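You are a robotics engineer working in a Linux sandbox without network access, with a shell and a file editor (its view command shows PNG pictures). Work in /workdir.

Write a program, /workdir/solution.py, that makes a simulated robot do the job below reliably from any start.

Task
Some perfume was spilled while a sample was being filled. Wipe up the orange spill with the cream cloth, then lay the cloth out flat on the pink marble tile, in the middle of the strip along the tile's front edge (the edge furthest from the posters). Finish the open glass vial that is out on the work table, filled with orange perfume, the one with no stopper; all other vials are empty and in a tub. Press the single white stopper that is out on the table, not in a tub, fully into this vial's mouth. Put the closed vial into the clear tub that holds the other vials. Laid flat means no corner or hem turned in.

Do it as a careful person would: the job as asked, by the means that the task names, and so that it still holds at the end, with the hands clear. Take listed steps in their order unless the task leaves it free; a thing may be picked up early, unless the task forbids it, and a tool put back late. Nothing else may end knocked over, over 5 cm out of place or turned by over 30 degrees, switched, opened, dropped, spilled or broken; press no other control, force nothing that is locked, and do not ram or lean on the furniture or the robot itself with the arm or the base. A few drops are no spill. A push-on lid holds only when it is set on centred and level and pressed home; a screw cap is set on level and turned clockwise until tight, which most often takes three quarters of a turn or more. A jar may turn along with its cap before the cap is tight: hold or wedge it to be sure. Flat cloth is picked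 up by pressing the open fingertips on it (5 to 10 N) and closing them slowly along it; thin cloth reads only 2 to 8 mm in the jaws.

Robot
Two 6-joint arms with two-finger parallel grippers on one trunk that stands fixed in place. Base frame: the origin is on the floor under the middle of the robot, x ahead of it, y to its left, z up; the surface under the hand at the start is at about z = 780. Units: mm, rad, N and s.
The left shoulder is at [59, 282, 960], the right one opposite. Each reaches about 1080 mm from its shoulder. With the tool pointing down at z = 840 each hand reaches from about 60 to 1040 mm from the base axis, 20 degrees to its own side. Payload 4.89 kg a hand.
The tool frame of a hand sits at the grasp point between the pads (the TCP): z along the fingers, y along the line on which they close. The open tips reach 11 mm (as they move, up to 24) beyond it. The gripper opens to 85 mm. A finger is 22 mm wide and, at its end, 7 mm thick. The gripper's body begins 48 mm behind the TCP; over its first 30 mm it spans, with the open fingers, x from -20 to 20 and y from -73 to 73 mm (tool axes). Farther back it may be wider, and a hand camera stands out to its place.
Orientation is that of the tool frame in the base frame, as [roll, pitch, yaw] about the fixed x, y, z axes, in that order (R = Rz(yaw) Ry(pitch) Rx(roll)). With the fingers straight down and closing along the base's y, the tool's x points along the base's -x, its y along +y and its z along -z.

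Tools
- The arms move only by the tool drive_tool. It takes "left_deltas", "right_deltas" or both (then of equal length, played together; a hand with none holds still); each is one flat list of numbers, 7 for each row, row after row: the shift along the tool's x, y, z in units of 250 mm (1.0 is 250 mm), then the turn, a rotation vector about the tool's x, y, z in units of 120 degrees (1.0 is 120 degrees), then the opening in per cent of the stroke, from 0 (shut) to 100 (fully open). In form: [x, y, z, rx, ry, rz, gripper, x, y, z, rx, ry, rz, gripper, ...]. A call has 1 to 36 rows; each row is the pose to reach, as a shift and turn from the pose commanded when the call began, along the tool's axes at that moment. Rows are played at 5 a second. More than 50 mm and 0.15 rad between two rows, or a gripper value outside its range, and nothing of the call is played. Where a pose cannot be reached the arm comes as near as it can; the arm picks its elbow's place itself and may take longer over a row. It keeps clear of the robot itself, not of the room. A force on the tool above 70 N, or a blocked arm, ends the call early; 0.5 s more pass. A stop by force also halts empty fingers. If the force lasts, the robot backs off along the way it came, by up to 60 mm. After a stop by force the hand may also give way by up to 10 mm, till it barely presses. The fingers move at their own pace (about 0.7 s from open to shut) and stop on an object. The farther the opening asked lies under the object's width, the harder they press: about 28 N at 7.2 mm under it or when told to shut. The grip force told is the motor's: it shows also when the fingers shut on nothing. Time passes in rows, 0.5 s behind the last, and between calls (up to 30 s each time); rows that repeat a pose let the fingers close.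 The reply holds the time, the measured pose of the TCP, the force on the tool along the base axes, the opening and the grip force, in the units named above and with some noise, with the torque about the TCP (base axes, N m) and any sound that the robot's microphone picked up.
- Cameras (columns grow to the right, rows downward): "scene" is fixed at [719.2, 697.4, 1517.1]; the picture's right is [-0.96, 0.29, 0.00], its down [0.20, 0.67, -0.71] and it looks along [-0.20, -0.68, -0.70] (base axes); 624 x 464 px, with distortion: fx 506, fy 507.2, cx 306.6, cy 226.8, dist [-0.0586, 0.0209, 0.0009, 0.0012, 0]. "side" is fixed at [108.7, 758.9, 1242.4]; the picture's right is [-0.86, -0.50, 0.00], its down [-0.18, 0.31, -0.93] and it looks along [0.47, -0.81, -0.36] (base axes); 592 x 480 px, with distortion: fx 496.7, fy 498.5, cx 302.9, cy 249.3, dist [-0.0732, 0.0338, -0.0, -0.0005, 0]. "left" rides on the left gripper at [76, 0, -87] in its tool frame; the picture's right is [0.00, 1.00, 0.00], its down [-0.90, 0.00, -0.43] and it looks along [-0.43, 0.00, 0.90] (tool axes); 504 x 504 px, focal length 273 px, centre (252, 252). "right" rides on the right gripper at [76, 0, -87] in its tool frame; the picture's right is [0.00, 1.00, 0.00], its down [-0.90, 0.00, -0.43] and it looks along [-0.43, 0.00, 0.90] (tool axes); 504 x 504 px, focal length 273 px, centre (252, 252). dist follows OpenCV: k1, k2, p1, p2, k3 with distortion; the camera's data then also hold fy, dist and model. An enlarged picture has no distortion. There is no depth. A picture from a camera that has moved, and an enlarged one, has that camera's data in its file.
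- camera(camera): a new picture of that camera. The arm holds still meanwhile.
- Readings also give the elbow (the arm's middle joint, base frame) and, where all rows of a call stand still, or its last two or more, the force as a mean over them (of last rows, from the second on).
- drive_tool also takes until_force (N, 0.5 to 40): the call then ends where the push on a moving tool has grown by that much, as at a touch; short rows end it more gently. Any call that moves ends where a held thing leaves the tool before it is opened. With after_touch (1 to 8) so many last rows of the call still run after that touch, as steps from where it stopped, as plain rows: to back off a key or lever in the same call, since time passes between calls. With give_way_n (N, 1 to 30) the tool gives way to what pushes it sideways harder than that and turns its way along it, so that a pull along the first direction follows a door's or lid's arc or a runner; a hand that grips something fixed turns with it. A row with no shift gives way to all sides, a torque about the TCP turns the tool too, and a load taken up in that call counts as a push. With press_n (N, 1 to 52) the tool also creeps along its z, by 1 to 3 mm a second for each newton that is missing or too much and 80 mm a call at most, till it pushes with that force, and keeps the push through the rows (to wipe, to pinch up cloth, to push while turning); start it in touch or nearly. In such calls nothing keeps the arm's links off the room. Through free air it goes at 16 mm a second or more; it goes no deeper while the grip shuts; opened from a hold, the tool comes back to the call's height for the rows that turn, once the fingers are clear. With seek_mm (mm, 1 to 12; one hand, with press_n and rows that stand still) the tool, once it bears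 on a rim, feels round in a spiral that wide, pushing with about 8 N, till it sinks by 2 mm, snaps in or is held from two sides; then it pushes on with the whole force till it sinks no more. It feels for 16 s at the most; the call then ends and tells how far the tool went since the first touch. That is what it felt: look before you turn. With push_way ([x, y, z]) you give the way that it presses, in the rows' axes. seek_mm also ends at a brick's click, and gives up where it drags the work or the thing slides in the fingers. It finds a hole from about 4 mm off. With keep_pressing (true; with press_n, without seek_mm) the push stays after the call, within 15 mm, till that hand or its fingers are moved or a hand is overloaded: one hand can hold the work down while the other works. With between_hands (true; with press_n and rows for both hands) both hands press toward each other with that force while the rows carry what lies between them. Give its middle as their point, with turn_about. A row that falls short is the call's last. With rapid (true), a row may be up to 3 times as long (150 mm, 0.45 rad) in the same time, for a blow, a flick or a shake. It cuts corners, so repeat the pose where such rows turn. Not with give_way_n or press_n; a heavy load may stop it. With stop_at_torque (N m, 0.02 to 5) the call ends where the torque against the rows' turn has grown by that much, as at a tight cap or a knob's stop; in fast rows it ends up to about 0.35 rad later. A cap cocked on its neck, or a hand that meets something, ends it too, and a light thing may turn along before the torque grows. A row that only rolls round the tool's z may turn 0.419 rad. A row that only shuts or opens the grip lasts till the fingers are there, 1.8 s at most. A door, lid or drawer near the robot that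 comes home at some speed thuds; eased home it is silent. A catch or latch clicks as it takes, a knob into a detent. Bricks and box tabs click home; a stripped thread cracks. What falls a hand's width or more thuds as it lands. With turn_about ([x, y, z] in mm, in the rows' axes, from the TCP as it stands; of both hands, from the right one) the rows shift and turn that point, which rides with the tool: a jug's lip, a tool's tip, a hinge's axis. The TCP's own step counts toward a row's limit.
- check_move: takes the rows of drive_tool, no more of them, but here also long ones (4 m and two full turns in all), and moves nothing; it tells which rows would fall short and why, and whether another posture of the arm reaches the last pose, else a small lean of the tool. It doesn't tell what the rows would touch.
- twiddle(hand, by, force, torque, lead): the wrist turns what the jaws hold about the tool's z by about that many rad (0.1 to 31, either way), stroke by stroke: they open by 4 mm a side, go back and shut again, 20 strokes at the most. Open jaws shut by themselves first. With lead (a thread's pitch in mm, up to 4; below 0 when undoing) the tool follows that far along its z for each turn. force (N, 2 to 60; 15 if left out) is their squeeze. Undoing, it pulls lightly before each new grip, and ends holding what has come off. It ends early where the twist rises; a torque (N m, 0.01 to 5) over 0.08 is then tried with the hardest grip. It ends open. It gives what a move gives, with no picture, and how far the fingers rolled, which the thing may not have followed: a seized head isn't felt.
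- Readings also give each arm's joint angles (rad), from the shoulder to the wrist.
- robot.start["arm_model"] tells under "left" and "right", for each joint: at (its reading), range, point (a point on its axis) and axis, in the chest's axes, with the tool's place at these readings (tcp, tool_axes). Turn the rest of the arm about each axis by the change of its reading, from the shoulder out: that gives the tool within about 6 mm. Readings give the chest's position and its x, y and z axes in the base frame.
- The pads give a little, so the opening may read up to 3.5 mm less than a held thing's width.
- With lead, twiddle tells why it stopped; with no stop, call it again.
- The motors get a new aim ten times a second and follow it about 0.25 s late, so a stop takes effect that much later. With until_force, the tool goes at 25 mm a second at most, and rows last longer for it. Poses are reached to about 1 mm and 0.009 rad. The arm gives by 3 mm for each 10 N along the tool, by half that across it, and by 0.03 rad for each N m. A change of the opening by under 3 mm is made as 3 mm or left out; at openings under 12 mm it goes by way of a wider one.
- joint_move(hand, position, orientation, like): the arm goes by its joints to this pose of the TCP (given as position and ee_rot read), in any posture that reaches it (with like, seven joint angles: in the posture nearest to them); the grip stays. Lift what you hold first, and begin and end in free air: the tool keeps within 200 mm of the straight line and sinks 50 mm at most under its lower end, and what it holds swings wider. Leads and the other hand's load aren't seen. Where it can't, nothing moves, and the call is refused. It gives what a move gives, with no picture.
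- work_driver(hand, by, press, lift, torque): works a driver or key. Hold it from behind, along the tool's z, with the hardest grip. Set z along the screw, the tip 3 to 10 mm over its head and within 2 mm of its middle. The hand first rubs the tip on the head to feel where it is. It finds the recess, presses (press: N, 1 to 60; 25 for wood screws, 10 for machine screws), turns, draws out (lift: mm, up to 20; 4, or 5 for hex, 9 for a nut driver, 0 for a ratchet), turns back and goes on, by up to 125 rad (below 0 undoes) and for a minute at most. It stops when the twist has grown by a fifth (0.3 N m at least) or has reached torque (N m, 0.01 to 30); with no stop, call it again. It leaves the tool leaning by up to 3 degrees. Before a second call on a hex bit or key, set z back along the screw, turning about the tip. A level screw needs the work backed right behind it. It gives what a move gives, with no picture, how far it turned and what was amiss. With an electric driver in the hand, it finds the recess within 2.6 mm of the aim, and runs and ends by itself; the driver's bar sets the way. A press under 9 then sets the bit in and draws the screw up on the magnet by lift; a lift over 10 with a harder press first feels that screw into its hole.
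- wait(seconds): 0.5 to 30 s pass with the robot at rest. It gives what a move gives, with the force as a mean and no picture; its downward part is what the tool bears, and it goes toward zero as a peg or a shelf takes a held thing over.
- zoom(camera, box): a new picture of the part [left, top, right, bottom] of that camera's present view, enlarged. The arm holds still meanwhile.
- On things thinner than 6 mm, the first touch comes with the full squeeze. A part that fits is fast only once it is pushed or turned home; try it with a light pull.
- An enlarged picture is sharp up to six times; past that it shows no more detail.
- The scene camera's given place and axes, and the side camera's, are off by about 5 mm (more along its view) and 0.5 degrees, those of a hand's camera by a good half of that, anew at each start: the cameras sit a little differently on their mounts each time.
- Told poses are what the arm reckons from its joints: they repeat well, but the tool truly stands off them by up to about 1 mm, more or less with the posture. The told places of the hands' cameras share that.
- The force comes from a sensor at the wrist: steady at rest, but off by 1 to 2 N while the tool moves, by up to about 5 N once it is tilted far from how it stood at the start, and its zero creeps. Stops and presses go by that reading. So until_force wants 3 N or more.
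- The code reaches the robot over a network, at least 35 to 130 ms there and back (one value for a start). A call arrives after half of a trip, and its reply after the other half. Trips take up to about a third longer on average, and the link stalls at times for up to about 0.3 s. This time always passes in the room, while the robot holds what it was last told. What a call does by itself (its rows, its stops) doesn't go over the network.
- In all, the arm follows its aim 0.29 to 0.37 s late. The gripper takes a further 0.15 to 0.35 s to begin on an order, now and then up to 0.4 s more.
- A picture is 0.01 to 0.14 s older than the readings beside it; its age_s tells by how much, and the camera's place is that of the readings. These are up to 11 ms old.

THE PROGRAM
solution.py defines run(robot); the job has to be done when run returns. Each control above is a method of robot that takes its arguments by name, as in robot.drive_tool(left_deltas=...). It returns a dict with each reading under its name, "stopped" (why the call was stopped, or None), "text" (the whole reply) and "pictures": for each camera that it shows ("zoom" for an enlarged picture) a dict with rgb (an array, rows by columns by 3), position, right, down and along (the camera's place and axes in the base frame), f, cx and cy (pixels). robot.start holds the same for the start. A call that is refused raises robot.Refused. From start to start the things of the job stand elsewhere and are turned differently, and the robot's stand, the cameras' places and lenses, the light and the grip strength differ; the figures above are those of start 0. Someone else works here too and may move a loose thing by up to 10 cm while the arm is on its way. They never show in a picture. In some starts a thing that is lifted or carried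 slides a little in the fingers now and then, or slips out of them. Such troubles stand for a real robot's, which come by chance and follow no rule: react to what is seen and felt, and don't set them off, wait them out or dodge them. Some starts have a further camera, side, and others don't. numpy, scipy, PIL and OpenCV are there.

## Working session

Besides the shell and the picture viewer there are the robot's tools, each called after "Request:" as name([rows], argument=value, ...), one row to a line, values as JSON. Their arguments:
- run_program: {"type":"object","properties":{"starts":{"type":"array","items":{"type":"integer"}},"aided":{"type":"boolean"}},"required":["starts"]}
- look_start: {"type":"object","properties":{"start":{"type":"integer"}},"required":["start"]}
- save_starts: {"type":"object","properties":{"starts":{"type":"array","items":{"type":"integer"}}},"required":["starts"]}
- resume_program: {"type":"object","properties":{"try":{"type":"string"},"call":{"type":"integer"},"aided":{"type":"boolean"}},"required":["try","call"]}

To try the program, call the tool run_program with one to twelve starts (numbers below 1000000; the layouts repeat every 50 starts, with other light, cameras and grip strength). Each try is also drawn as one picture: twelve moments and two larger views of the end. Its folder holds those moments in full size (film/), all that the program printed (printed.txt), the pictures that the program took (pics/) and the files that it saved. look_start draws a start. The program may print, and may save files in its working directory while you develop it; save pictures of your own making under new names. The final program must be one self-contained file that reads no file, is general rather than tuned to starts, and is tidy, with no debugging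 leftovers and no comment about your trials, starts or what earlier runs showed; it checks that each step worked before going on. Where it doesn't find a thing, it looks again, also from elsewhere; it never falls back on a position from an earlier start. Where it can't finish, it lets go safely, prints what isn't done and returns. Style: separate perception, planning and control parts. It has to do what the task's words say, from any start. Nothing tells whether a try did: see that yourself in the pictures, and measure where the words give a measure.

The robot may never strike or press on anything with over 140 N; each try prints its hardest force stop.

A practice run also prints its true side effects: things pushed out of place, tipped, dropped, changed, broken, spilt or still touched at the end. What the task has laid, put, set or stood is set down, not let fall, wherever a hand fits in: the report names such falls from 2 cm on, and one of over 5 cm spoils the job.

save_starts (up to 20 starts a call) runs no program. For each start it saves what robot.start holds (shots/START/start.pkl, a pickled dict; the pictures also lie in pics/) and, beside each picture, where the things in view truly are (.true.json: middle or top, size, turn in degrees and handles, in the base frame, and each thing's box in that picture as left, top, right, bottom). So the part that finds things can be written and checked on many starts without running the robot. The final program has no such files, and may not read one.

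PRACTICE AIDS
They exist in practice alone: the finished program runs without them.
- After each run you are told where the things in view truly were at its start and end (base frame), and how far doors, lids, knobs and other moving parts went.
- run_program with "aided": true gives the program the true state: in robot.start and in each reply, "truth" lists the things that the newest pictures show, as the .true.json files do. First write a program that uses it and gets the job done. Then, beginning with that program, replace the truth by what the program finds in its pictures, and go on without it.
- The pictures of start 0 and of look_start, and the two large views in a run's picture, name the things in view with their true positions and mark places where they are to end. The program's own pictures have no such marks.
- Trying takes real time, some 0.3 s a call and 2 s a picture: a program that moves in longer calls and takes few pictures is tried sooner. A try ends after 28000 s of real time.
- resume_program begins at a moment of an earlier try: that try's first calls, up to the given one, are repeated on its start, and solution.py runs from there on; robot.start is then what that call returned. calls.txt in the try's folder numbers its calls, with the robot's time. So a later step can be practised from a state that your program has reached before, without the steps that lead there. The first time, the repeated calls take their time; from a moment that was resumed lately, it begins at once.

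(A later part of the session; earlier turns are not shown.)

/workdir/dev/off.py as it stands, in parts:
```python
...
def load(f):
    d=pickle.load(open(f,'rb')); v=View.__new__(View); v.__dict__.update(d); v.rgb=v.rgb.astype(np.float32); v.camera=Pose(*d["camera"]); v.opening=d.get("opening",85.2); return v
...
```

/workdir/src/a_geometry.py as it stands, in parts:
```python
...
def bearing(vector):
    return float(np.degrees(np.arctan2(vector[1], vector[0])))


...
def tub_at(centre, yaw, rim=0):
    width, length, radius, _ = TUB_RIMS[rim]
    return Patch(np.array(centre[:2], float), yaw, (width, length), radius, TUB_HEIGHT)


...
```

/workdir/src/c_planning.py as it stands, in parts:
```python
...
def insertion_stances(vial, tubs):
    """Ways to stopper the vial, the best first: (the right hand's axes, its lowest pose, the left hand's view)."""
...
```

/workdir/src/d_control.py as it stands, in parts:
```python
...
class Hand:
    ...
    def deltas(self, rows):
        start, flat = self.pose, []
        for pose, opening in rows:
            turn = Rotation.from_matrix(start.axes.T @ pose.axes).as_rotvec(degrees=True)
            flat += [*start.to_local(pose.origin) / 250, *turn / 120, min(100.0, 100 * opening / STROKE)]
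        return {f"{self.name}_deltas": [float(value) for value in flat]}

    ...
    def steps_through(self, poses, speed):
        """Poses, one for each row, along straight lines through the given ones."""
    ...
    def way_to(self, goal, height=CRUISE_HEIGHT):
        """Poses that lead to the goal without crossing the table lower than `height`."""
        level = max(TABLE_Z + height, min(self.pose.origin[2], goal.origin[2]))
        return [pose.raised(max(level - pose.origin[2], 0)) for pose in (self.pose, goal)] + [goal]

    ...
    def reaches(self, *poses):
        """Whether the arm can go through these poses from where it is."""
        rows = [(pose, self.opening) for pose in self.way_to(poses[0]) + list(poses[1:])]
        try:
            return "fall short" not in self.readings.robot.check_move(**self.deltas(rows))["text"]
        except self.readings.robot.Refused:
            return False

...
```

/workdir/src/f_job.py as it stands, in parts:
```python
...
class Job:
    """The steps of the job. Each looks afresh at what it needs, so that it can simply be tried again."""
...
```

```bash
cd /workdir && cat src/a_geometry.py; cat dev/make.sh; cat dev/sub.py; cat dev/sum.py
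```

```text
"""Wipe up the spill, lay the cloth flat, stopper the open vial and stand it in the tub.

The file has six parts: geometry, perception, planning, control, looking round and the job itself.
Lengths are in mm and angles in degrees; places are in the robot's base frame.
"""
from contextlib import suppress
from dataclasses import dataclass
from itertools import product, takewhile

import cv2
import numpy as np
from scipy import ndimage
from scipy.optimize import least_squares, minimize
from scipy.spatial import cKDTree
from scipy.spatial.transform import Rotation

# ======================================================================================
# Geometry
# ======================================================================================

UP = np.array([0.0, 0.0, 1.0])
TABLE_Z = 780.0
NEAREST_WORK = 290.0

STROKE = 85.2
PAD_HALF_WIDTH = 11.0
PAD_CORNER_RADIUS = 5.0
PAD_THICKNESS = 7.5

PICTURE_SIZE = 504
FOCAL_LENGTH = 272.8
CAMERA_PLACE = np.array([76.5, 0.0, -86.0])
CAMERA_AXES = np.array([[0.0, -0.9029, -0.4298], [1.0, 0.0, 0.0], [0.0, -0.4298, 0.9029]])

VIAL_RADIUS = 6.0
VIAL_HEIGHT = 36.0
CLOSED_HEIGHT = 40.2
RIM_RADII = (4.3, 5.9)
PERFUME_RADIUS = 4.9
PERFUME_LEVELS = (1.5, 18.0)

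HEAD_RADIUS = 5.85
HEAD_LENGTH = 4.6
PLUG_END = 10.5
STOPPER_LENGTH = 35.9
WAND_RADIUS = 1.0
PLUG_RADII = (4.1, 3.65)
# The stopper's outline: (start, end, radius at start, radius at end), from the top of its head.
STOPPER_PARTS = ((0.0, HEAD_LENGTH, HEAD_RADIUS, HEAD_RADIUS),
                 (HEAD_LENGTH, PLUG_END, 4.25, 3.7),
                 (PLUG_END, STOPPER_LENGTH, WAND_RADIUS, WAND_RADIUS))
LYING_SLOPE = 8.8

CLOTH_HALF = (60.0, 68.5)
STRIP_DEPTH = 140.0
STRIP_MARGIN = 10.0
STOCK_SETBACK = 340.0
TUB_HEIGHT = 55.8
TUB_FLOOR_HEIGHT = 1.6
TUB_FLARE = 10.5
# The tub's three bright rim lines: (half width, half length, corner radius, height).
TUB_RIMS = ((60.5, 86.5, 25.2, 55.7), (57.4, 83.5, 23.2, 55.9), (55.5, 81.8, 21.5, 48.8))


def unit(vector):
    vector = np.asarray(vector, float)
    return vector / np.linalg.norm(vector)


def distance(a, b):
    """Distance between two places, seen from above."""
    return float(np.hypot(a[0] - b[0], a[1] - b[1]))


def at_height(place, height):
    """The point that lies `height` above the table at `place`."""
    return np.array([place[0], place[1], TABLE_Z + height])


def heading(angle):
    return np.array([np.cos(np.radians(angle)), np.sin(np.radians(angle)), 0.0])


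def bearing(vector):
    return float(np.degrees(np.arctan2(vector[1], vector[0])))


def wrap(angle, period=360.0):
    return (angle + period / 2) % period - period / 2


def angle_between(a, b):
    return float(np.degrees(np.arccos(np.clip(unit(a) @ unit(b), -1.0, 1.0))))


def turn_onto(a, b):
    """The smallest rotation that takes direction a to direction b."""
    return Rotation.align_vectors([unit(b)], [unit(a)])[0].as_matrix()


def attitude(yaw=0.0, tilt=0.0):
    """Tool axes with the hand's camera facing along `yaw` and the fingers raised that way by `tilt`."""
    return Rotation.from_euler("ZY", [yaw, -tilt], degrees=True).as_matrix() @ np.diag([-1.0, 1.0, -1.0])


def tip_reach(opening):
    """How far the fingertips stand beyond the TCP at this opening."""
    return float(np.sqrt(57.15 ** 2 - (opening / 2 - 4.9) ** 2) - 32.4)


@dataclass
class Pose:
    """A frame: its origin and its axes (as columns)."""
    origin: np.ndarray
    axes: np.ndarray

    @staticmethod
    def placing(local, place, axes):
        """The frame with these axes whose point `local` lies at `place`."""
        return Pose(np.asarray(place, float) - axes @ np.asarray(local, float), axes)

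    def to_world(self, local):
        return np.asarray(local, float) @ self.axes.T + self.origin

    def to_local(self, points):
        return (np.asarray(points, float) - self.origin) @ self.axes

    def carrying(self, frame):
        return Pose(self.to_world(frame.origin), self.axes @ frame.axes)

    def shifted(self, shift):
        return Pose(self.origin + shift, self.axes)

    def raised(self, height):
        return self.shifted(height * UP)


@dataclass
class Patch:
    """A rectangle on the table, maybe with rounded corners and a height; its first half size lies along `yaw`."""
    centre: np.ndarray
    yaw: float
    half: tuple
    radius: float = 0.0
    height: float = 0.0

    @property
    def frame(self):
        return Pose(at_height(self.centre, 0.0), Rotation.from_euler("z", self.yaw, degrees=True).as_matrix())

    def to_local(self, points):
        return (np.asarray(points, float)[..., :2] - self.centre[:2]) @ self.frame.axes[:2, :2]

    def to_world(self, local, height=0.0):
        local = np.asarray(local, float)
        return self.frame.to_world(np.concatenate([local, np.full_like(local[..., :1], height)], axis=-1))

    def gap(self, points):
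        """How far points lie outside the patch, seen from above; negative inside it."""
        beyond = np.abs(self.to_local(points)) - self.half + self.radius
        return np.linalg.norm(np.maximum(beyond, 0), axis=-1) + np.minimum(beyond.max(axis=-1), 0) - self.radius

    def gap_in_space(self, points):
        aside, above = self.gap(points), np.asarray(points)[..., 2] - TABLE_Z - self.height
        return np.hypot(np.maximum(aside, 0), np.maximum(above, 0)) + np.minimum(np.maximum(aside, above), 0)

    def outline(self, count=80, height=0.0):
        """Evenly spaced points round the patch."""
        arcs = np.radians(np.linspace(0, 90, 7) + 90 * np.arange(4)[:, None])
        hubs = np.array([[1, 1], [-1, 1], [-1, -1], [1, -1]]) * (np.array(self.half) - self.radius)
        ring = (hubs[:, None] + max(self.radius, 1e-3) * np.dstack([np.cos(arcs), np.sin(arcs)])).reshape(-1, 2)
        ring = np.vstack([ring, ring[:1]])
        run = np.r_[0, np.cumsum(np.linalg.norm(np.diff(ring, axis=0), axis=1))]
        marks = np.linspace(0, run[-1], count, endpoint=False)
        return self.to_world(np.c_[np.interp(marks, run, ring[:, 0]), np.interp(marks, run, ring[:, 1])], height)


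def cloth_at(centre, yaw):
    return Patch(np.array(centre[:2], float), yaw, CLOTH_HALF, height=8.0)


def vial_at(place):
    return Patch(np.array(place[:2], float), 0.0, (VIAL_RADIUS,) * 2, VIAL_RADIUS, CLOSED_HEIGHT + 2)


def tub_at(centre, yaw, rim=0):
    width, length, radius, _ = TUB_RIMS[rim]
    return Patch(np.array(centre[:2], float), yaw, (width, length), radius, TUB_HEIGHT)


@dataclass
class Stopper:
    """The top of the stopper's head and the direction in which its wand points."""
    top: np.ndarray
    axis: np.ndarray

    @staticmethod
    def lying(place, yaw):
        slope = np.radians(LYING_SLOPE)
        height = HEAD_RADIUS * np.cos(slope) + HEAD_LENGTH * np.sin(slope)
        return Stopper(at_height(place, height), heading(yaw) * np.cos(slope) - UP * np.sin(slope))

    @staticmethod
    def lying_about(middle, yaw):
        return Stopper.lying(at_height(middle, 0.0) - heading(yaw) * STOPPER_LENGTH / 2, yaw)

    @property
    def patch(self):
        """The room that the stopper takes up when it lies."""
        return Patch(self.point(STOPPER_LENGTH / 2)[:2], bearing(self.axis), (STOPPER_LENGTH / 2, HEAD_RADIUS),
                     height=2 * HEAD_RADIUS)

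    def point(self, along):
        return self.top + along * self.axis

    def to_world(self, pose):
        return Stopper(pose.to_world(self.top), pose.axes @ self.axis)

    def to_local(self, pose):
        return Stopper(pose.to_local(self.top), self.axis @ pose.axes)


cd /workdir; cat src/*.py "$@" > solution.py; python3 -m py_compile solution.py; python3 -m pyflakes solution.py 2>/dev/null | head; date
def sub(f,a,b,n=1):
    f='/workdir/src/'+f if not f.startswith('/') else f
    s=open(f).read(); assert a in s,(f,a); open(f,'w').write(s.replace(a,b) if n==0 else s.replace(a,b,n))
def between(f,a,b,new):
    f='/workdir/src/'+f
    s=open(f).read(); i=s.index(a); j=s.index(b,i) if b else len(s); open(f,'w').write(s[:i]+new+s[j:])
import re,sys,glob
for d in sorted(sum([glob.glob(f'/workdir/runs/{a}_start*') for a in sys.argv[1:]],[]),key=lambda d:(d.split('_start')[0],int(d.split('_start')[1]))):
    L=open(d+'/log.txt').read()
    sn=re.findall(r'heard: snap.*\n.*press (\d+)',L)
    fh=re.findall(r'< feel_head (\S+)',L)
    sp=[x.count('settle') for x in re.findall(r'> sink_plug(.*?)> withdraw',L,re.S)]
    room=re.findall(r'< choose_spot .* (-?\d+ \d+)\)',L)
    heads=re.findall(r'find_heads \(\) -> \[(\d+)',L)
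    other=[x for x in re.findall(r'heard: (.*?) (?:left|right) \[',L) if x!='snap']
    print(d.split('/')[-1],'snap',*sn,'head',*fh,'sink',*sp,'spot',*room,'heads',*heads,*other,'mv'*L.count('> move_vial'),'ms'*L.count('> move_stopper'),'surv',L.count('> survey'),'draws',L.count('> draw_cloth'),'lineups',L.count('> line_up'),re.findall(r'cpu (\S+)',L))
    last=None
    for l in L.split('\n'):
        if '!!' in l or 'Traceback' in l or ('*' in l and 'touch' not in l and 'snap' not in l):
            if l[7:]!=last: print('     ',l.strip()[:170])
            last=l[7:]
```

```bash
cd /workdir && ls shots | head -70 | tr '\n' ' '; echo; ls runs | sed 's/_start.*//' | uniq -c | tr '\n' ' '; echo; ls runs/027_start43 runs/027_start43/film | head -50; cat runs/027_start43/printed.txt
```

```text
0 1 10 11 12 13 14 15 16 17 18 19 2 20 21 22 23 24 25 26 27 28 29 3 30 31 32 33 34 35 36 37 38 39 4 5 6 7 8 9 
      1 003       1 004       1 005       1 006       1 007       1 008       1 009       1 010      12 011       1 012       2 013       2 014       4 015      12 016      12 017       1 018       1 019       1 020      12 021      12 022      12 023      12 024      12 025      12 026      10 027       1 028 
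runs/027_start43:
calls.txt
film
film.png
pics
printed.txt
solution.py

runs/027_start43/film:
00_0s.png
01_20s.png
02_61s.png
03_80s.png
04_103s.png
05_137s.png
06_163s.png
07_216s.png
08_270s.png
09_319s.png
10_407s.png
11_461s.png
Not done: close the vial (the left hand was held up (out of reach)).
Not done: put the vial into the tub (the vial is not closed).
```

```bash
cd /workdir && grep -h "< stances_for_stopper" runs/02[0-6]_start*/log.txt | sed 's/\[[0-9]\] //g' | awk '{$1="";print}' | sort -u | grep -E "T\(\[ ?(1|2|3)[0-9][0-9]\." | head -40
```

```text
 < stances_for_stopper ((T([202.37 123.91 936.43])) (T([278.7 199.44 936.43])) (T([192.51 51.96 936.43])))
 < stances_for_stopper ((T([203.01 123.57 936.43])) (T([279.47 198.96 936.43])) (T([193.02 51.63 936.43])))
 < stances_for_stopper ((T([203.26 123.74 936.43])) (T([279.73 199.11 936.43])) (T([193.26 51.81 936.43])))
 < stances_for_stopper ((T([304.27 243.1 936.43])) (T([248.87 151.12 936.43])) (T([257.02 78.96 936.43])))
 < stances_for_stopper ((T([322.51 249.88 936.43])) (T([265.53 158.87 936.43])) (T([272.42 86.57 936.43])))
 < stances_for_stopper ((T([322.74 250.08 936.43])) (T([265.75 159.08 936.43])) (T([272.64 86.78 936.43])))
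 < stances_for_stopper ((T([322.79 249.89 936.43])) (T([265.77 158.9 936.43])) (T([272.64 86.61 936.43])))
 < stances_for_stopper ((T([322.79 250.01 936.43])) (T([265.79 159.02 936.43])) (T([272.67 86.72 936.43])))
 < stances_for_stopper ((T([322.94 249.94 936.43])) (T([265.91 158.96 936.43])) (T([272.77 86.66 936.43])))
 < stances_for_stopper ((T([323.18 249.98 936.43])) (T([266.13 159.02 936.43])) (T([272.96 86.72 936.43])))
 < stances_for_stopper ((T([323.2 250.1 936.43])) (T([266.16 159.13 936.43])) (T([273. 86.83 936.43])))
 < stances_for_stopper ((T([323.22 250.56 936.43])) (T([266.22 159.57 936.43])) (T([273.1 87.27 936.43])))
 < stances_for_stopper ((T([323.43 250.68 936.43])) (T([266.42 159.69 936.43])) (T([273.29 87.39 936.43])))
 < stances_for_stopper ((T([340.43 232.75 936.43])) (T([279.58 144.29 936.43])) (T([283.35 71.76 936.43])))
 < stances_for_stopper ((T([340.55 232.84 936.43])) (T([279.7 144.37 936.43])) (T([283.46 71.85 936.43])))
 < stances_for_stopper ((T([355.17 433.04 936.43])) (T([325.26 264.87 936.43])))
 < stances_for_stopper ((T([355.18 432.65 936.43])) (T([325.22 264.49 936.43])))
 < stances_for_stopper ((T([402.93 120.28 936.43])) (T([448.43 176.88 936.43])) (T([391.82 48.52 936.43])))
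 < stances_for_stopper ((T([414.39 264.69 936.43])) (T([377.58 202.09 936.43])) (T([477.56 300.51 936.43])))
 < stances_for_stopper ((T([415.46 264.91 936.43])) (T([478.67 300.66 936.43])) (T([378.6 202.34 936.43])))
 < stances_for_stopper ((T([416.07 265.18 936.43])) (T([379.18 202.63 936.43])) (T([479.29 300.92 936.43])))
 < stances_for_stopper ((T([424.17 227.66 936.43])) (T([489.19 260.01 936.43])) (T([384.04 167.14 936.43])))
```

```bash
cd /workdir && ls shots/0 shots/0/pics; python3 - <<'E'
import json,glob
d=json.load(open(glob.glob('shots/0/pics/*scene.true.json')[0]))
print(json.dumps(d)[:1500])
E
```

```text
shots/0:
pics
start.pkl

shots/0/pics:
000_left.json
000_left.png
000_left.true.json
000_right.json
000_right.png
000_right.true.json
000_scene.json
000_scene.png
000_scene.true.json
000_side.json
000_side.png
000_side.true.json
{"time_s": 0.0, "things": [{"name": "cleaning cloth", "centre": [754.0, 65.0, 784.0], "corners": [[833.0, 104.0, 786.0], [701.0, 141.0, 785.0], [673.0, 24.0, 783.0], [806.0, -10.0, 784.0]], "top_z": 789.0, "own_corners": [[701.0, 141.0, 785.0], [673.0, 24.0, 783.0], [806.0, -10.0, 784.0], [833.0, 104.0, 786.0]], "lies_open": 0.98, "box": [150, 262, 232, 315]}, {"name": "pink tile front edge", "top": [630.0, 50.0, 780.0], "size": [520.0, 140.0], "yaw": -90.0}, {"name": "glass vial", "centre": [573.0, 324.0, 798.0], "size": [12.0, 12.0, 36.0], "yaw": 55.0, "tilt": 0, "foot_top_z": [780.0, 816.0], "box": [325, 374, 333, 392]}, {"name": "vial tub", "top": [793.0, 249.0, 782.0], "size": [86.0, 138.0], "yaw": 62.0}, {"name": "vial stopper", "centre": [510.0, -49.0, 783.0], "size": [12.0, 12.0, 36.0], "yaw": 54.0, "tilt": 82, "foot_top_z": [773.0, 793.0], "box": [294, 217, 311, 223]}, {"name": "vial stopper", "centre": [744.0, -170.0, 794.0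], "size": [12.0, 12.0, 36.0], "yaw": -130.0, "tilt": 113, "foot_top_z": [779.0, 808.0], "box": [174, 199, 191, 205]}, {"name": "vial stopper", "centre": [745.0, -164.0, 785.0], "size": [12.0, 12.0, 36.0], "yaw": -127.0, "tilt": 81, "foot_top_z": [774.0, 796.0], "box": [177, 204, 192, 211]}, {"name": "vial stopper", "centre": [744.0, -166.0, 789.0], "size": [12.0, 12.0, 36.0], "yaw": -145.0, "tilt": 68, "foot_top_z": [775.0, 803.0], "box": [179, 195, 184, 207]}, {"name": "vial stopper", "centre": [750.0, -162.0, 788.0], "size": [12.0, 12.0, 36.0],
```

Request:
save_starts(starts=[40,41,42,43,44,45,46,47,48,49])

```text
shots/40: start.pkl, pics/000_scene.true.json, pics/000_right.true.json, pics/000_left.true.json, pics/000_side.true.json
shots/41: start.pkl, pics/000_scene.true.json, pics/000_right.true.json, pics/000_left.true.json, pics/000_side.true.json
shots/42: start.pkl, pics/000_scene.true.json, pics/000_right.true.json, pics/000_left.true.json, pics/000_side.true.json
shots/43: start.pkl, pics/000_scene.true.json, pics/000_right.true.json, pics/000_left.true.json, pics/000_side.true.json
shots/44: start.pkl, pics/000_scene.true.json, pics/000_right.true.json, pics/000_left.true.json, pics/000_side.true.json
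shots/45: start.pkl, pics/000_scene.true.json, pics/000_right.true.json, pics/000_left.true.json, pics/000_side.true.json
shots/46: start.pkl, pics/000_scene.true.json, pics/000_right.true.json, pics/000_left.true.json, pics/000_side.true.json
shots/47: start.pkl, pics/000_scene.true.json, pics/000_right.true.json, pics/000_left.true.json, pics/000_side.true.json
shots/48: start.pkl, pics/000_scene.true.json, pics/000_right.true.json, pics/000_left.true.json, pics/000_side.true.json
shots/49: start.pkl, pics/000_scene.true.json, pics/000_right.true.json, pics/000_left.true.json, pics/000_side.true.json
```

```bash
cd /workdir && cat > dev/layouts.py <<'E'
import json,glob
for s in range(50):
    th={}
    for f in sorted(glob.glob(f'/workdir/shots/{s}/pics/*.true.json')):
        for t in json.load(open(f))['things']:
            th.setdefault(t['name'],[]).append(t)
    tile=th.get('pink tile front edge',[{}])[0].get('top')
    v=[t['centre'] for t in th.get('glass vial',[]) if abs(t['centre'][2]-798)<1]
    tub=th.get('vial tub',[{}])[0]
    st=[t['centre'] for t in th.get('vial stopper',[]) if t['centre'][2]<784 ]
    st=min(st,key=lambda c:c[0]) if st else None
    cl=th.get('cleaning cloth',[{}])[0].get('centre')
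    print(s,'tile',tile and [int(x) for x in tile[:2]],'vial',v[:1] and [int(x) for x in v[0][:2]],'tub',[int(x) for x in tub.get('top',[0,0])[:2]],tub.get('yaw'),'stopper',st and [int(x) for x in st[:2]],'cloth',cl and [int(x) for x in cl[:2]])
E
python3 dev/layouts.py
```

```text
0 tile [630, 50] vial [573, 324] tub [793, 249] 62.0 stopper [510, -49] cloth [754, 65]
1 tile [680, 50] vial [695, 143] tub [852, 266] 13.0 stopper [560, -49] cloth [804, 65]
2 tile [680, 0] vial [736, 244] tub [859, 226] 149.0 stopper [560, -99] cloth [804, 15]
3 tile [680, -50] vial [774, 175] tub [911, 110] -88.0 stopper [560, -149] cloth [804, -35]
4 tile [630, 50] vial [332, 69] tub [754, 270] -110.0 stopper [510, -49] cloth [754, 65]
5 tile [680, -50] vial [514, 165] tub [755, 142] 114.0 stopper [560, -149] cloth [804, -35]
6 tile [680, 0] vial [570, 41] tub [921, 206] -8.0 stopper [560, -99] cloth [804, 15]
7 tile [680, 50] vial [585, 214] tub [806, 278] -82.0 stopper None cloth [804, 65]
8 tile [680, 50] vial [450, 329] tub [716, 262] -106.0 stopper None cloth [804, 65]
9 tile [680, -50] vial [733, -137] tub [950, 138] 5.0 stopper None cloth [804, -35]
10 tile [630, -50] vial [579, -65] tub [677, 169] -19.0 stopper [510, -149] cloth [754, -35]
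11 tile [730, -50] vial [659, 225] tub [785, 180] 80.0 stopper [610, -149] cloth [854, -35]
12 tile [630, 50] vial [575, 183] tub [861, 264] 116.0 stopper [510, -49] cloth [754, 65]
13 tile [680, 0] vial [599, -36] tub [766, 232] 82.0 stopper None cloth [804, 15]
14 tile [730, -50] vial [755, 2] tub [807, 139] -88.0 stopper [610, -149] cloth [854, -35]
15 tile [680, 0] vial [574, 20] tub [758, 198] 61.0 stopper [560, -99] cloth [804, 15]
16 tile [680, 0] vial [723, 256] tub [878, 220] 179.0 stopper [560, -99] cloth [804, 15]
17 tile [730, 0] vial [388, 130] tub [834, 227] 172.0 stopper [610, -99] cloth [854, 15]
18 tile [680, 0] vial [417, 115] tub [768, 225] -93.0 stopper None cloth [804, 15]
19 tile [680, 0] vial [673, 33] tub [814, 179] 71.0 stopper None cloth [804, 15]
20 tile [730, 0] vial [729, -93] tub [960, 227] 61.0 stopper [610, -99] cloth [854, 15]
21 tile [730, 50] vial [623, 324] tub [938, 288] 69.0 stopper [610, -49] cloth [854, 65]
22 tile [680, 0] vial [625, 31] tub [861, 220] 38.0 stopper [560, -99] cloth [804, 15]
23 tile [680, 0] vial [700, 45] tub [729, 212] -62.0 stopper None cloth [804, 15]
24 tile [680, 0] vial [689, -13] tub [759, 207] 157.0 stopper None cloth [804, 15]
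25 tile [630, -50] vial [541, -25] tub [695, 149] 41.0 stopper None cloth [754, -35]
26 tile [730, 0] vial [517, 123] tub [869, 222] -165.0 stopper [610, -99] cloth [854, 15]
27 tile [680, -50] vial [581, -57] tub [775, 176] 139.0 stopper None cloth [804, -35]
28 tile [680, -50] vial [360, -2] tub [745, 166] -61.0 stopper [560, -149] cloth [804, -35]
29 tile [680, 0] vial [662, 267] tub [811, 198] -102.0 stopper [560, -99] cloth [804, 15]
30 tile [630, -50] vial [436, 115] tub [877, 186] -3.0 stopper [510, -149] cloth [754, -35]
31 tile [680, 0] vial [454, 83] tub [834, 196] 88.0 stopper [560, -99] cloth [804, 15]
32 tile [680, -50] vial [694, -9] tub [682, 182] -87.0 stopper [560, -149] cloth [804, -35]
33 tile [730, 50] vial [533, 182] tub [876, 285] -71.0 stopper [610, -49] cloth [854, 65]
34 tile [730, 50] vial [515, 232] tub [813, 263] 125.0 stopper None cloth [854, 65]
35 tile [630, 50] vial [337, 105] tub [742, 260] 37.0 stopper [510, -49] cloth [754, 65]
36 tile [630, -50] vial [527, -80] tub [712, 170] -96.0 stopper None cloth [754, -35]
37 tile [730, 0] vial [404, 136] tub [977, 223] 162.0 stopper [610, -99] cloth [854, 15]
38 tile [680, -50] vial [628, 240] tub [864, 161] -166.0 stopper [560, -149] cloth [804, -35]
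39 tile [630, 0] vial [661, -4] tub [882, 204] 174.0 stopper None cloth [754, 15]
40 tile [680, -50] vial [782, 195] tub [892, 153] 23.0 stopper [560, -149] cloth [804, -35]
41 tile [730, 50] vial [449, 158] tub [875, 262] 128.0 stopper [610, -49] cloth [854, 65]
42 tile [630, 0] vial [642, 246] tub [845, 214] 96.0 stopper [510, -99] cloth [754, 15]
43 tile [630, 0] vial [299, 116] tub [690, 188] -69.0 stopper None cloth [754, 15]
44 tile [680, 50] vial [563, 224] tub [857, 258] 33.0 stopper [560, -49] cloth [804, 65]
45 tile [630, -50] vial [407, 151] tub [641, 164] 7.0 stopper None cloth [754, -35]
46 tile [730, 0] vial [420, 95] tub [929, 196] 121.0 stopper [610, -99] cloth [854, 15]
47 tile [680, 0] vial [566, -6] tub [875, 234] -85.0 stopper None cloth [804, 15]
48 tile [680, 0] vial [677, -34] tub [841, 224] 51.0 stopper None cloth [804, 15]
49 tile [730, 0] vial [526, -75] tub [775, 210] -79.0 stopper [610, -99] cloth [854, 15]
```

View /workdir/runs/027_start43/film.png

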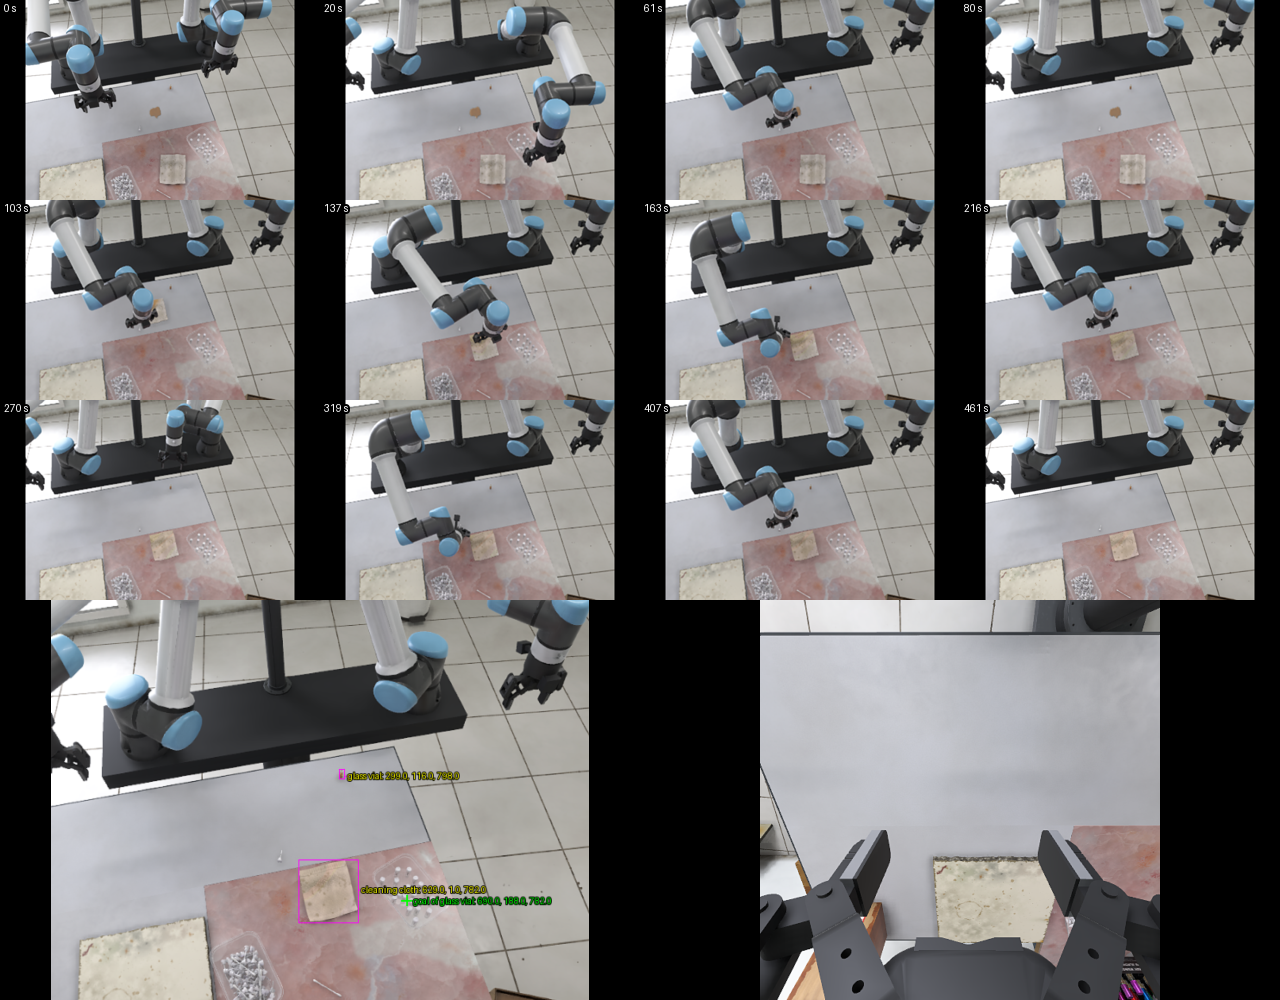

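```bash
cd /workdir && cat > dev/e43.py <<'E'

def run(robot):
    import time
    job = Job(robot); left, right = job.arms
    job.scene.vial = np.array([299.3, 116.0]); job.scene.tubs = [tub_at((690, 188), -69)]
    def dense(hand, goal, n):
        steps = hand.steps_through(hand.way_to(goal), 200)
        steps = [steps[int(i)] for i in np.linspace(len(steps) - 1, 0, min(n, len(steps)))[::-1]]
        t = time.time()
        r = robot.check_move(**hand.deltas([(p, hand.opening) for p in steps]))
        return len(steps), round(time.time() - t, 2), r['text'][:260].replace('\n', ' | ')
    for axes, low, watch in insertion_stances(job.scene.vial, job.scene.tubs)[:18]:
        if left.reaches(watch):
            print(round(bearing(axes[:, 2])), round(bearing(watch.axes[:, 2])), watch.origin)
            for n in (36, 12, 6):
                print('    ', dense(left, watch, n))
    for vial in ((332, 69), (337, 105), (360, -2), (388, 130), (404, 136), (407, 151), (420, 95), (450, 329), (450, 116)):
        print(vial)
        for axes, low, watch in insertion_stances(np.array(vial, float), job.scene.tubs)[:18]:
            if left.reaches(watch):
                d = dense(left, watch, 36)
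                print('   ', round(bearing(axes[:, 2])), round(bearing(watch.axes[:, 2])), watch.origin[:2].round(), 'OK' if 'short' not in d[2] else d[2][26:120])
E
bash dev/make.sh dev/log.py dev/e43.py; cat src/b1_view.py src/b3_plan.py; cat dev/off.py
```

```text
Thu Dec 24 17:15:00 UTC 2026
# ======================================================================================
# Perception
# ======================================================================================

class View:
    """A picture from a hand's camera, with the frame of that camera and the opening of its gripper."""

    def __init__(self, picture, camera, opening, balance):
        self.rgb = np.float32(np.minimum(picture["rgb"] * balance, 255 * balance.min()))
        self.focal = picture["f"]
        self.centre = np.array([picture["cx"], picture["cy"]]) - 0.5
        self.camera, self.opening = camera, opening

    def project(self, points):
        local = self.camera.to_local(points)
        return local[..., :2] / np.maximum(local[..., 2:], 1.0) * self.focal + self.centre

    def on_plane(self, pixels, height=0.0):
        """Where the rays through these pixels meet the level `height` above the table."""
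        flat = (np.asarray(pixels, float) - self.centre) / self.focal
        rays = np.concatenate([flat, np.ones_like(flat[..., :1])], axis=-1) @ self.camera.axes.T
        return self.camera.origin + rays * (TABLE_Z + height - self.camera.origin[2]) / rays[..., 2:]

    def scale_at(self, point):
        """Pixels per mm at this point."""
        return self.focal / self.camera.to_local(point)[2]

    def shows(self, points):
        """Which of these points lie in the picture and are not hidden by the camera's own gripper."""
        pixels = self.project(points)
        right, down = np.moveaxis((pixels - self.centre) / self.focal, -1, 0)
        tip = ([PAD_HALF_WIDTH, self.opening / 2, tip_reach(self.opening)] - CAMERA_PLACE) @ CAMERA_AXES
        hidden = (down > 0.62) | ((down > tip[1] / tip[2] - 0.03) & (np.abs(right) > 0.9 * tip[0] / tip[2] - 0.05))
        return np.all((pixels >= 2) & (pixels < np.array(self.rgb.shape[1::-1]) - 2), axis=-1) & ~hidden


def sample(image, pixels):
    """The image's values, interpolated at an array of (column, row) pairs."""
    spots = np.clip(pixels, 0, np.array(image.shape[1::-1]) - 1.001)
    column, row = spots[..., 0].astype(int), spots[..., 1].astype(int)
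    right, down = (np.reshape(spots[..., k] % 1, column.shape + (1,) * (image.ndim - 2)) for k in (0, 1))
    return ((image[row, column] * (1 - right) + image[row, column + 1] * right) * (1 - down)
            + (image[row + 1, column] * (1 - right) + image[row + 1, column + 1] * right) * down)


def whiteness(rgb):
    return rgb.min(axis=-1)


def grey_balance(view):
    """Gains for red, green and blue that make the commonest colour in a picture's upper half grey."""
    pixels = view.rgb[:len(view.rgb) // 2].reshape(-1, 3) + 1
    return np.clip(np.median(pixels[:, 1:2] / pixels, axis=0), 0.88, 1.12)


def pad_outline(side):
    """The edge of an open pad's inner face near its tip, in the tool frame."""
    radius, tip = PAD_CORNER_RADIUS, tip_reach(STROKE)
    inset = PAD_HALF_WIDTH - radius
    arc = np.linspace(0, np.pi / 2, 60)
    near = np.c_[inset + radius * np.cos(arc), tip - radius + radius * np.sin(arc)]
    end = np.c_[np.linspace(inset, -inset, 100), np.full(100, tip)][1:-1]
    far = near[::-1] * [-1, 1]
    back = np.c_[np.full(120, -PAD_HALF_WIDTH), np.linspace(tip - radius, tip - 20, 120)][1:]
    flat = np.vstack([near, end, far, back])
    return np.c_[flat[:, 0], np.full(len(flat), side * STROKE / 2), flat[:, 1]]


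def pad_edge(view, side):
    """Pixels on the inner edge of the dark pad that reaches into an enlarged picture."""
    grey = cv2.GaussianBlur(view.rgb.max(axis=2), (0, 0), 1.0)
    grey = grey if side < 0 else grey[:, ::-1]
    level = (np.percentile(grey, 8) + np.median(grey[:, -100:])) / 2
    labels, count = ndimage.label(grey < level)
    if not count:
        return np.zeros((0, 2))
    pad = labels == 1 + np.argmax(np.bincount(labels.ravel())[1:])
    top = np.flatnonzero(pad.any(axis=1))[0]
    rows = np.arange(top + 3, min(top + 330, len(pad)), 3)
    columns = np.array([np.flatnonzero(pad[row]).max(initial=0) + 0.5 for row in rows])
    return np.c_[columns if side < 0 else pad.shape[1] - 1 - columns, rows]


def fit_camera_mount(views):
    """The camera's frame on the tool, from enlarged pictures of both open pads; None if they don't fit."""
    edges = {side: pad_edge(view, side) for side, view in views.items()}
    if min(len(edge) for edge in edges.values()) < 60:
        return None

    def mount(change):
        return Pose(CAMERA_PLACE + change[:3], CAMERA_AXES @ Rotation.from_rotvec(change[3:] / 1000).as_matrix())

    def misfit(change):
        gaps = []
        for side, view in views.items():
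            view.camera = mount(change)
            outline = view.project(pad_outline(side))
            nearest = cKDTree(outline).query(edges[side])[1]
            along = np.gradient(outline, axis=0)[nearest]
            offset = edges[side] - outline[nearest]
            gaps.append((offset[:, 0] * along[:, 1] - offset[:, 1] * along[:, 0]) / np.hypot(*along.T))
        return np.concatenate(gaps + [change[:3] / 3, change[3:] / 2])

    fit = least_squares(misfit, np.zeros(6), loss="soft_l1")
    return mount(fit.x) if np.percentile(np.abs(fit.fun), 80) < 1.5 else None


class Plan:
    """Views redrawn as one map of the level `height` above the table; x runs down the rows, y along them."""

    def __init__(self, views, low, high, step, height=0.0):
        self.low, self.step, self.height = np.array(low[:2], float), step, height
        shape = np.ceil((np.array(high[:2]) - self.low) / step).astype(int)
        self.points = self.to_world(np.moveaxis(np.indices(shape)[::-1], 0, -1))
        self.rgb, nearness = None, np.zeros(shape)
        for view in views:
            shrink = view.scale_at(view.on_plane(np.array(view.rgb.shape[1::-1]) / 2, height)) * step
            source = cv2.GaussianBlur(view.rgb, (0, 0), 0.35 * shrink) if shrink > 1.5 else view.rgb
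            rgb = cv2.remap(source, view.project(self.points).astype(np.float32), None, cv2.INTER_LINEAR,
                            borderMode=cv2.BORDER_REPLICATE)
            near = view.shows(self.points) / np.linalg.norm(self.points - view.camera.origin, axis=-1)
            self.rgb = rgb if self.rgb is None else np.where((near > nearness)[..., None], rgb, self.rgb)
            nearness = np.maximum(nearness, near)
        self.seen = nearness > 0

    @staticmethod
    def around(view, place, reach, step, height=0.0):
        return Plan([view], np.array(place[:2]) - reach, np.array(place[:2]) + reach, step, height)

    @staticmethod
    def of(views, area, step, height=0.0, margin=30.0):
        """A map of an area and the margin round it."""
        outline = area.outline()
        return Plan(views, outline.min(axis=0) - margin, outline.max(axis=0) + margin, step, height)

    def to_world(self, pixels):
        flat = np.asarray(pixels, float)[..., ::-1] * self.step + self.low
        return np.concatenate([flat, np.full_like(flat[..., :1], TABLE_Z + self.height)], axis=-1)

    def to_pixels(self, points):
        return ((np.asarray(points, float)[..., :2] - self.low) / self.step)[..., ::-1]

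    def smooth(self, image, blur):
        return cv2.GaussianBlur(np.float32(image), (0, 0), blur / self.step)

    def seen_within(self, margin):
        """Where everything within `margin` is seen."""
        return cv2.distanceTransform(np.pad(self.seen, 1).astype(np.uint8), cv2.DIST_L2, 3)[1:-1, 1:-1] \
            > margin / self.step

    def peaks(self, score, spacing, count):
        """The highest points of a score map, at least `spacing` apart, as (row, column) pairs."""
        score, found = np.float32(score), []
        while len(found) < count and score.max() > 0:
            row, column = np.unravel_index(np.argmax(score), score.shape)
            found.append((row, column))
            score = cv2.circle(score.copy(), (int(column), int(row)), int(spacing / self.step), 0, -1)
        return found


def best_turn(responses):
    """From (yaw, score map) pairs: the best score at each pixel and the yaw that gives it."""
    best = yaws = None
    for yaw, score in responses:
        yaws = np.full(score.shape, float(yaw)) if best is None else np.where(score > best, yaw, yaws)
        best = score if best is None else np.maximum(best, score)
    return best, yaws


def stopper_stencils(yaw, step):
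    """A lying stopper from above, centred on its middle: weights for its head, its wand and their borders."""
    span = np.arange(-int(23 / step), int(23 / step) + 1) * step
    x, y = np.meshgrid(span, span, indexing="ij")
    way = heading(yaw)
    along, across = x * way[0] + y * way[1] + STOPPER_LENGTH / 2, np.abs(y * way[0] - x * way[1])
    gaps = [np.max([across - np.interp(along, [first, last], radii), first - along, along - last], axis=0)
            for first, last, *radii in STOPPER_PARTS]
    head, wand = np.minimum(*gaps[:2]), gaps[2]
    border = (np.minimum(head, wand) > 0.8) & (np.minimum(head, wand) < 4.0)
    parts = [np.clip(0.5 - head / step, 0, 1), np.clip(0.5 - wand / step, 0, 1),
             border & (head < wand), border & (head >= wand)]
    return [np.float32(part / part.sum()) for part in parts]


def spot_lying_stoppers(plan, allowed, count):
    """Likely lying stoppers on the allowed part of a map, the likeliest first."""
    white = whiteness(plan.rgb)

    def score(yaw):
        stencils = stopper_stencils(yaw, plan.step)
        head, wand, by_head, by_wand = (cv2.filter2D(white, -1, part) for part in stencils)
        border = (stencils[2] + stencils[3]) / 2
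        unrest = np.sqrt(np.maximum(cv2.filter2D(white ** 2, -1, border) - ((by_head + by_wand) / 2) ** 2, 0))
        head, wand = np.maximum(head - by_head, 0), np.maximum(wand - by_wand, 0.01)
        return np.sqrt(head * wand) * np.minimum(1.3 * head / wand, 1) ** 2 / (unrest + 4)

    best, yaws = best_turn((yaw, score(yaw)) for yaw in range(0, 360, 8))
    return [Stopper.lying_about(plan.points[peak], yaws[peak])
            for peak in plan.peaks(best * (allowed & plan.seen_within(12)), 20, count)]


def lying_stopper_near(view, place):
    """The lying stopper that a close picture shows near this place, or None."""
    plan = Plan.around(view, place, 36, 0.6, height=3.5)
    for guess in spot_lying_stoppers(plan, plan.seen, 1):
        stopper, support = refine_lying_stopper(view, guess)
        if support > STOPPER_SUPPORT:
            return stopper
    return None


import glob,pickle,sys,time
sys.path.insert(0,'/workdir/dev')
for _f in sorted(glob.glob('/workdir/src/*.py')): exec(compile(open(_f).read() if _f.endswith('geometry.py') else open(_f).read(),_f,'exec'))
from mont import mont
np.set_printoptions(precision=2,suppress=True)
def load(f):
    d=pickle.load(open(f,'rb')); v=View.__new__(View); v.__dict__.update(d); v.rgb=v.rgb.astype(np.float32); v.camera=Pose(*d["camera"]); v.opening=d.get("opening",85.2); return v
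def bgr(a,k=1):
    a=np.clip(a,0,255).astype(np.uint8)
    a=cv2.cvtColor(a,cv2.COLOR_RGB2BGR if a.ndim==3 else cv2.COLOR_GRAY2BGR)
    return cv2.resize(a,None,fx=k,fy=k,interpolation=cv2.INTER_CUBIC) if k!=1 else a
def dots(im,px,col=(0,0,255),k=1,r=0):
    for u,v in np.reshape(px,(-1,2)): cv2.circle(im,(int(round((u+.5)*k-.5)),int(round((v+.5)*k-.5))),r,col,-1)
def draw(im,view,strokes,col=(0,0,255),k=1):
    for p,_ in strokes: dots(im,view.project(p),col,k)
def out(ims,cols,name='m'): cv2.imwrite(f'/workdir/view/{name}.jpg',mont(ims,cols),[1,93])
import json
def run11(s,names):
    T=json.load(open(f'/workdir/runs/011_start{s}/truth.json'))
    e=np.array([t for t in T if t['name'].startswith('pink')][0]['top'])
    bal={}
    for h,n in (('r','003_farr'),('l','004_farl')):
        pl=Plan.around(load(f'/workdir/runs/011_start{s}/{n}.pkl'),e+[-95,40,0],15,1.0); c=np.median(pl.rgb.reshape(-1,3),axis=0); bal[h]=c[1]/c
    vs=[]
    for n in names:
        v=load(glob.glob(f'/workdir/runs/011_start{s}/*_{n}.pkl')[0]); v.rgb=v.rgb*np.float32(bal['r' if n in('nearr','farr','stop') else 'l']); vs.append(v)
    return vs,T,e
S11=(1,2,3,5,8,9,11,14,21,25,32,37)
```

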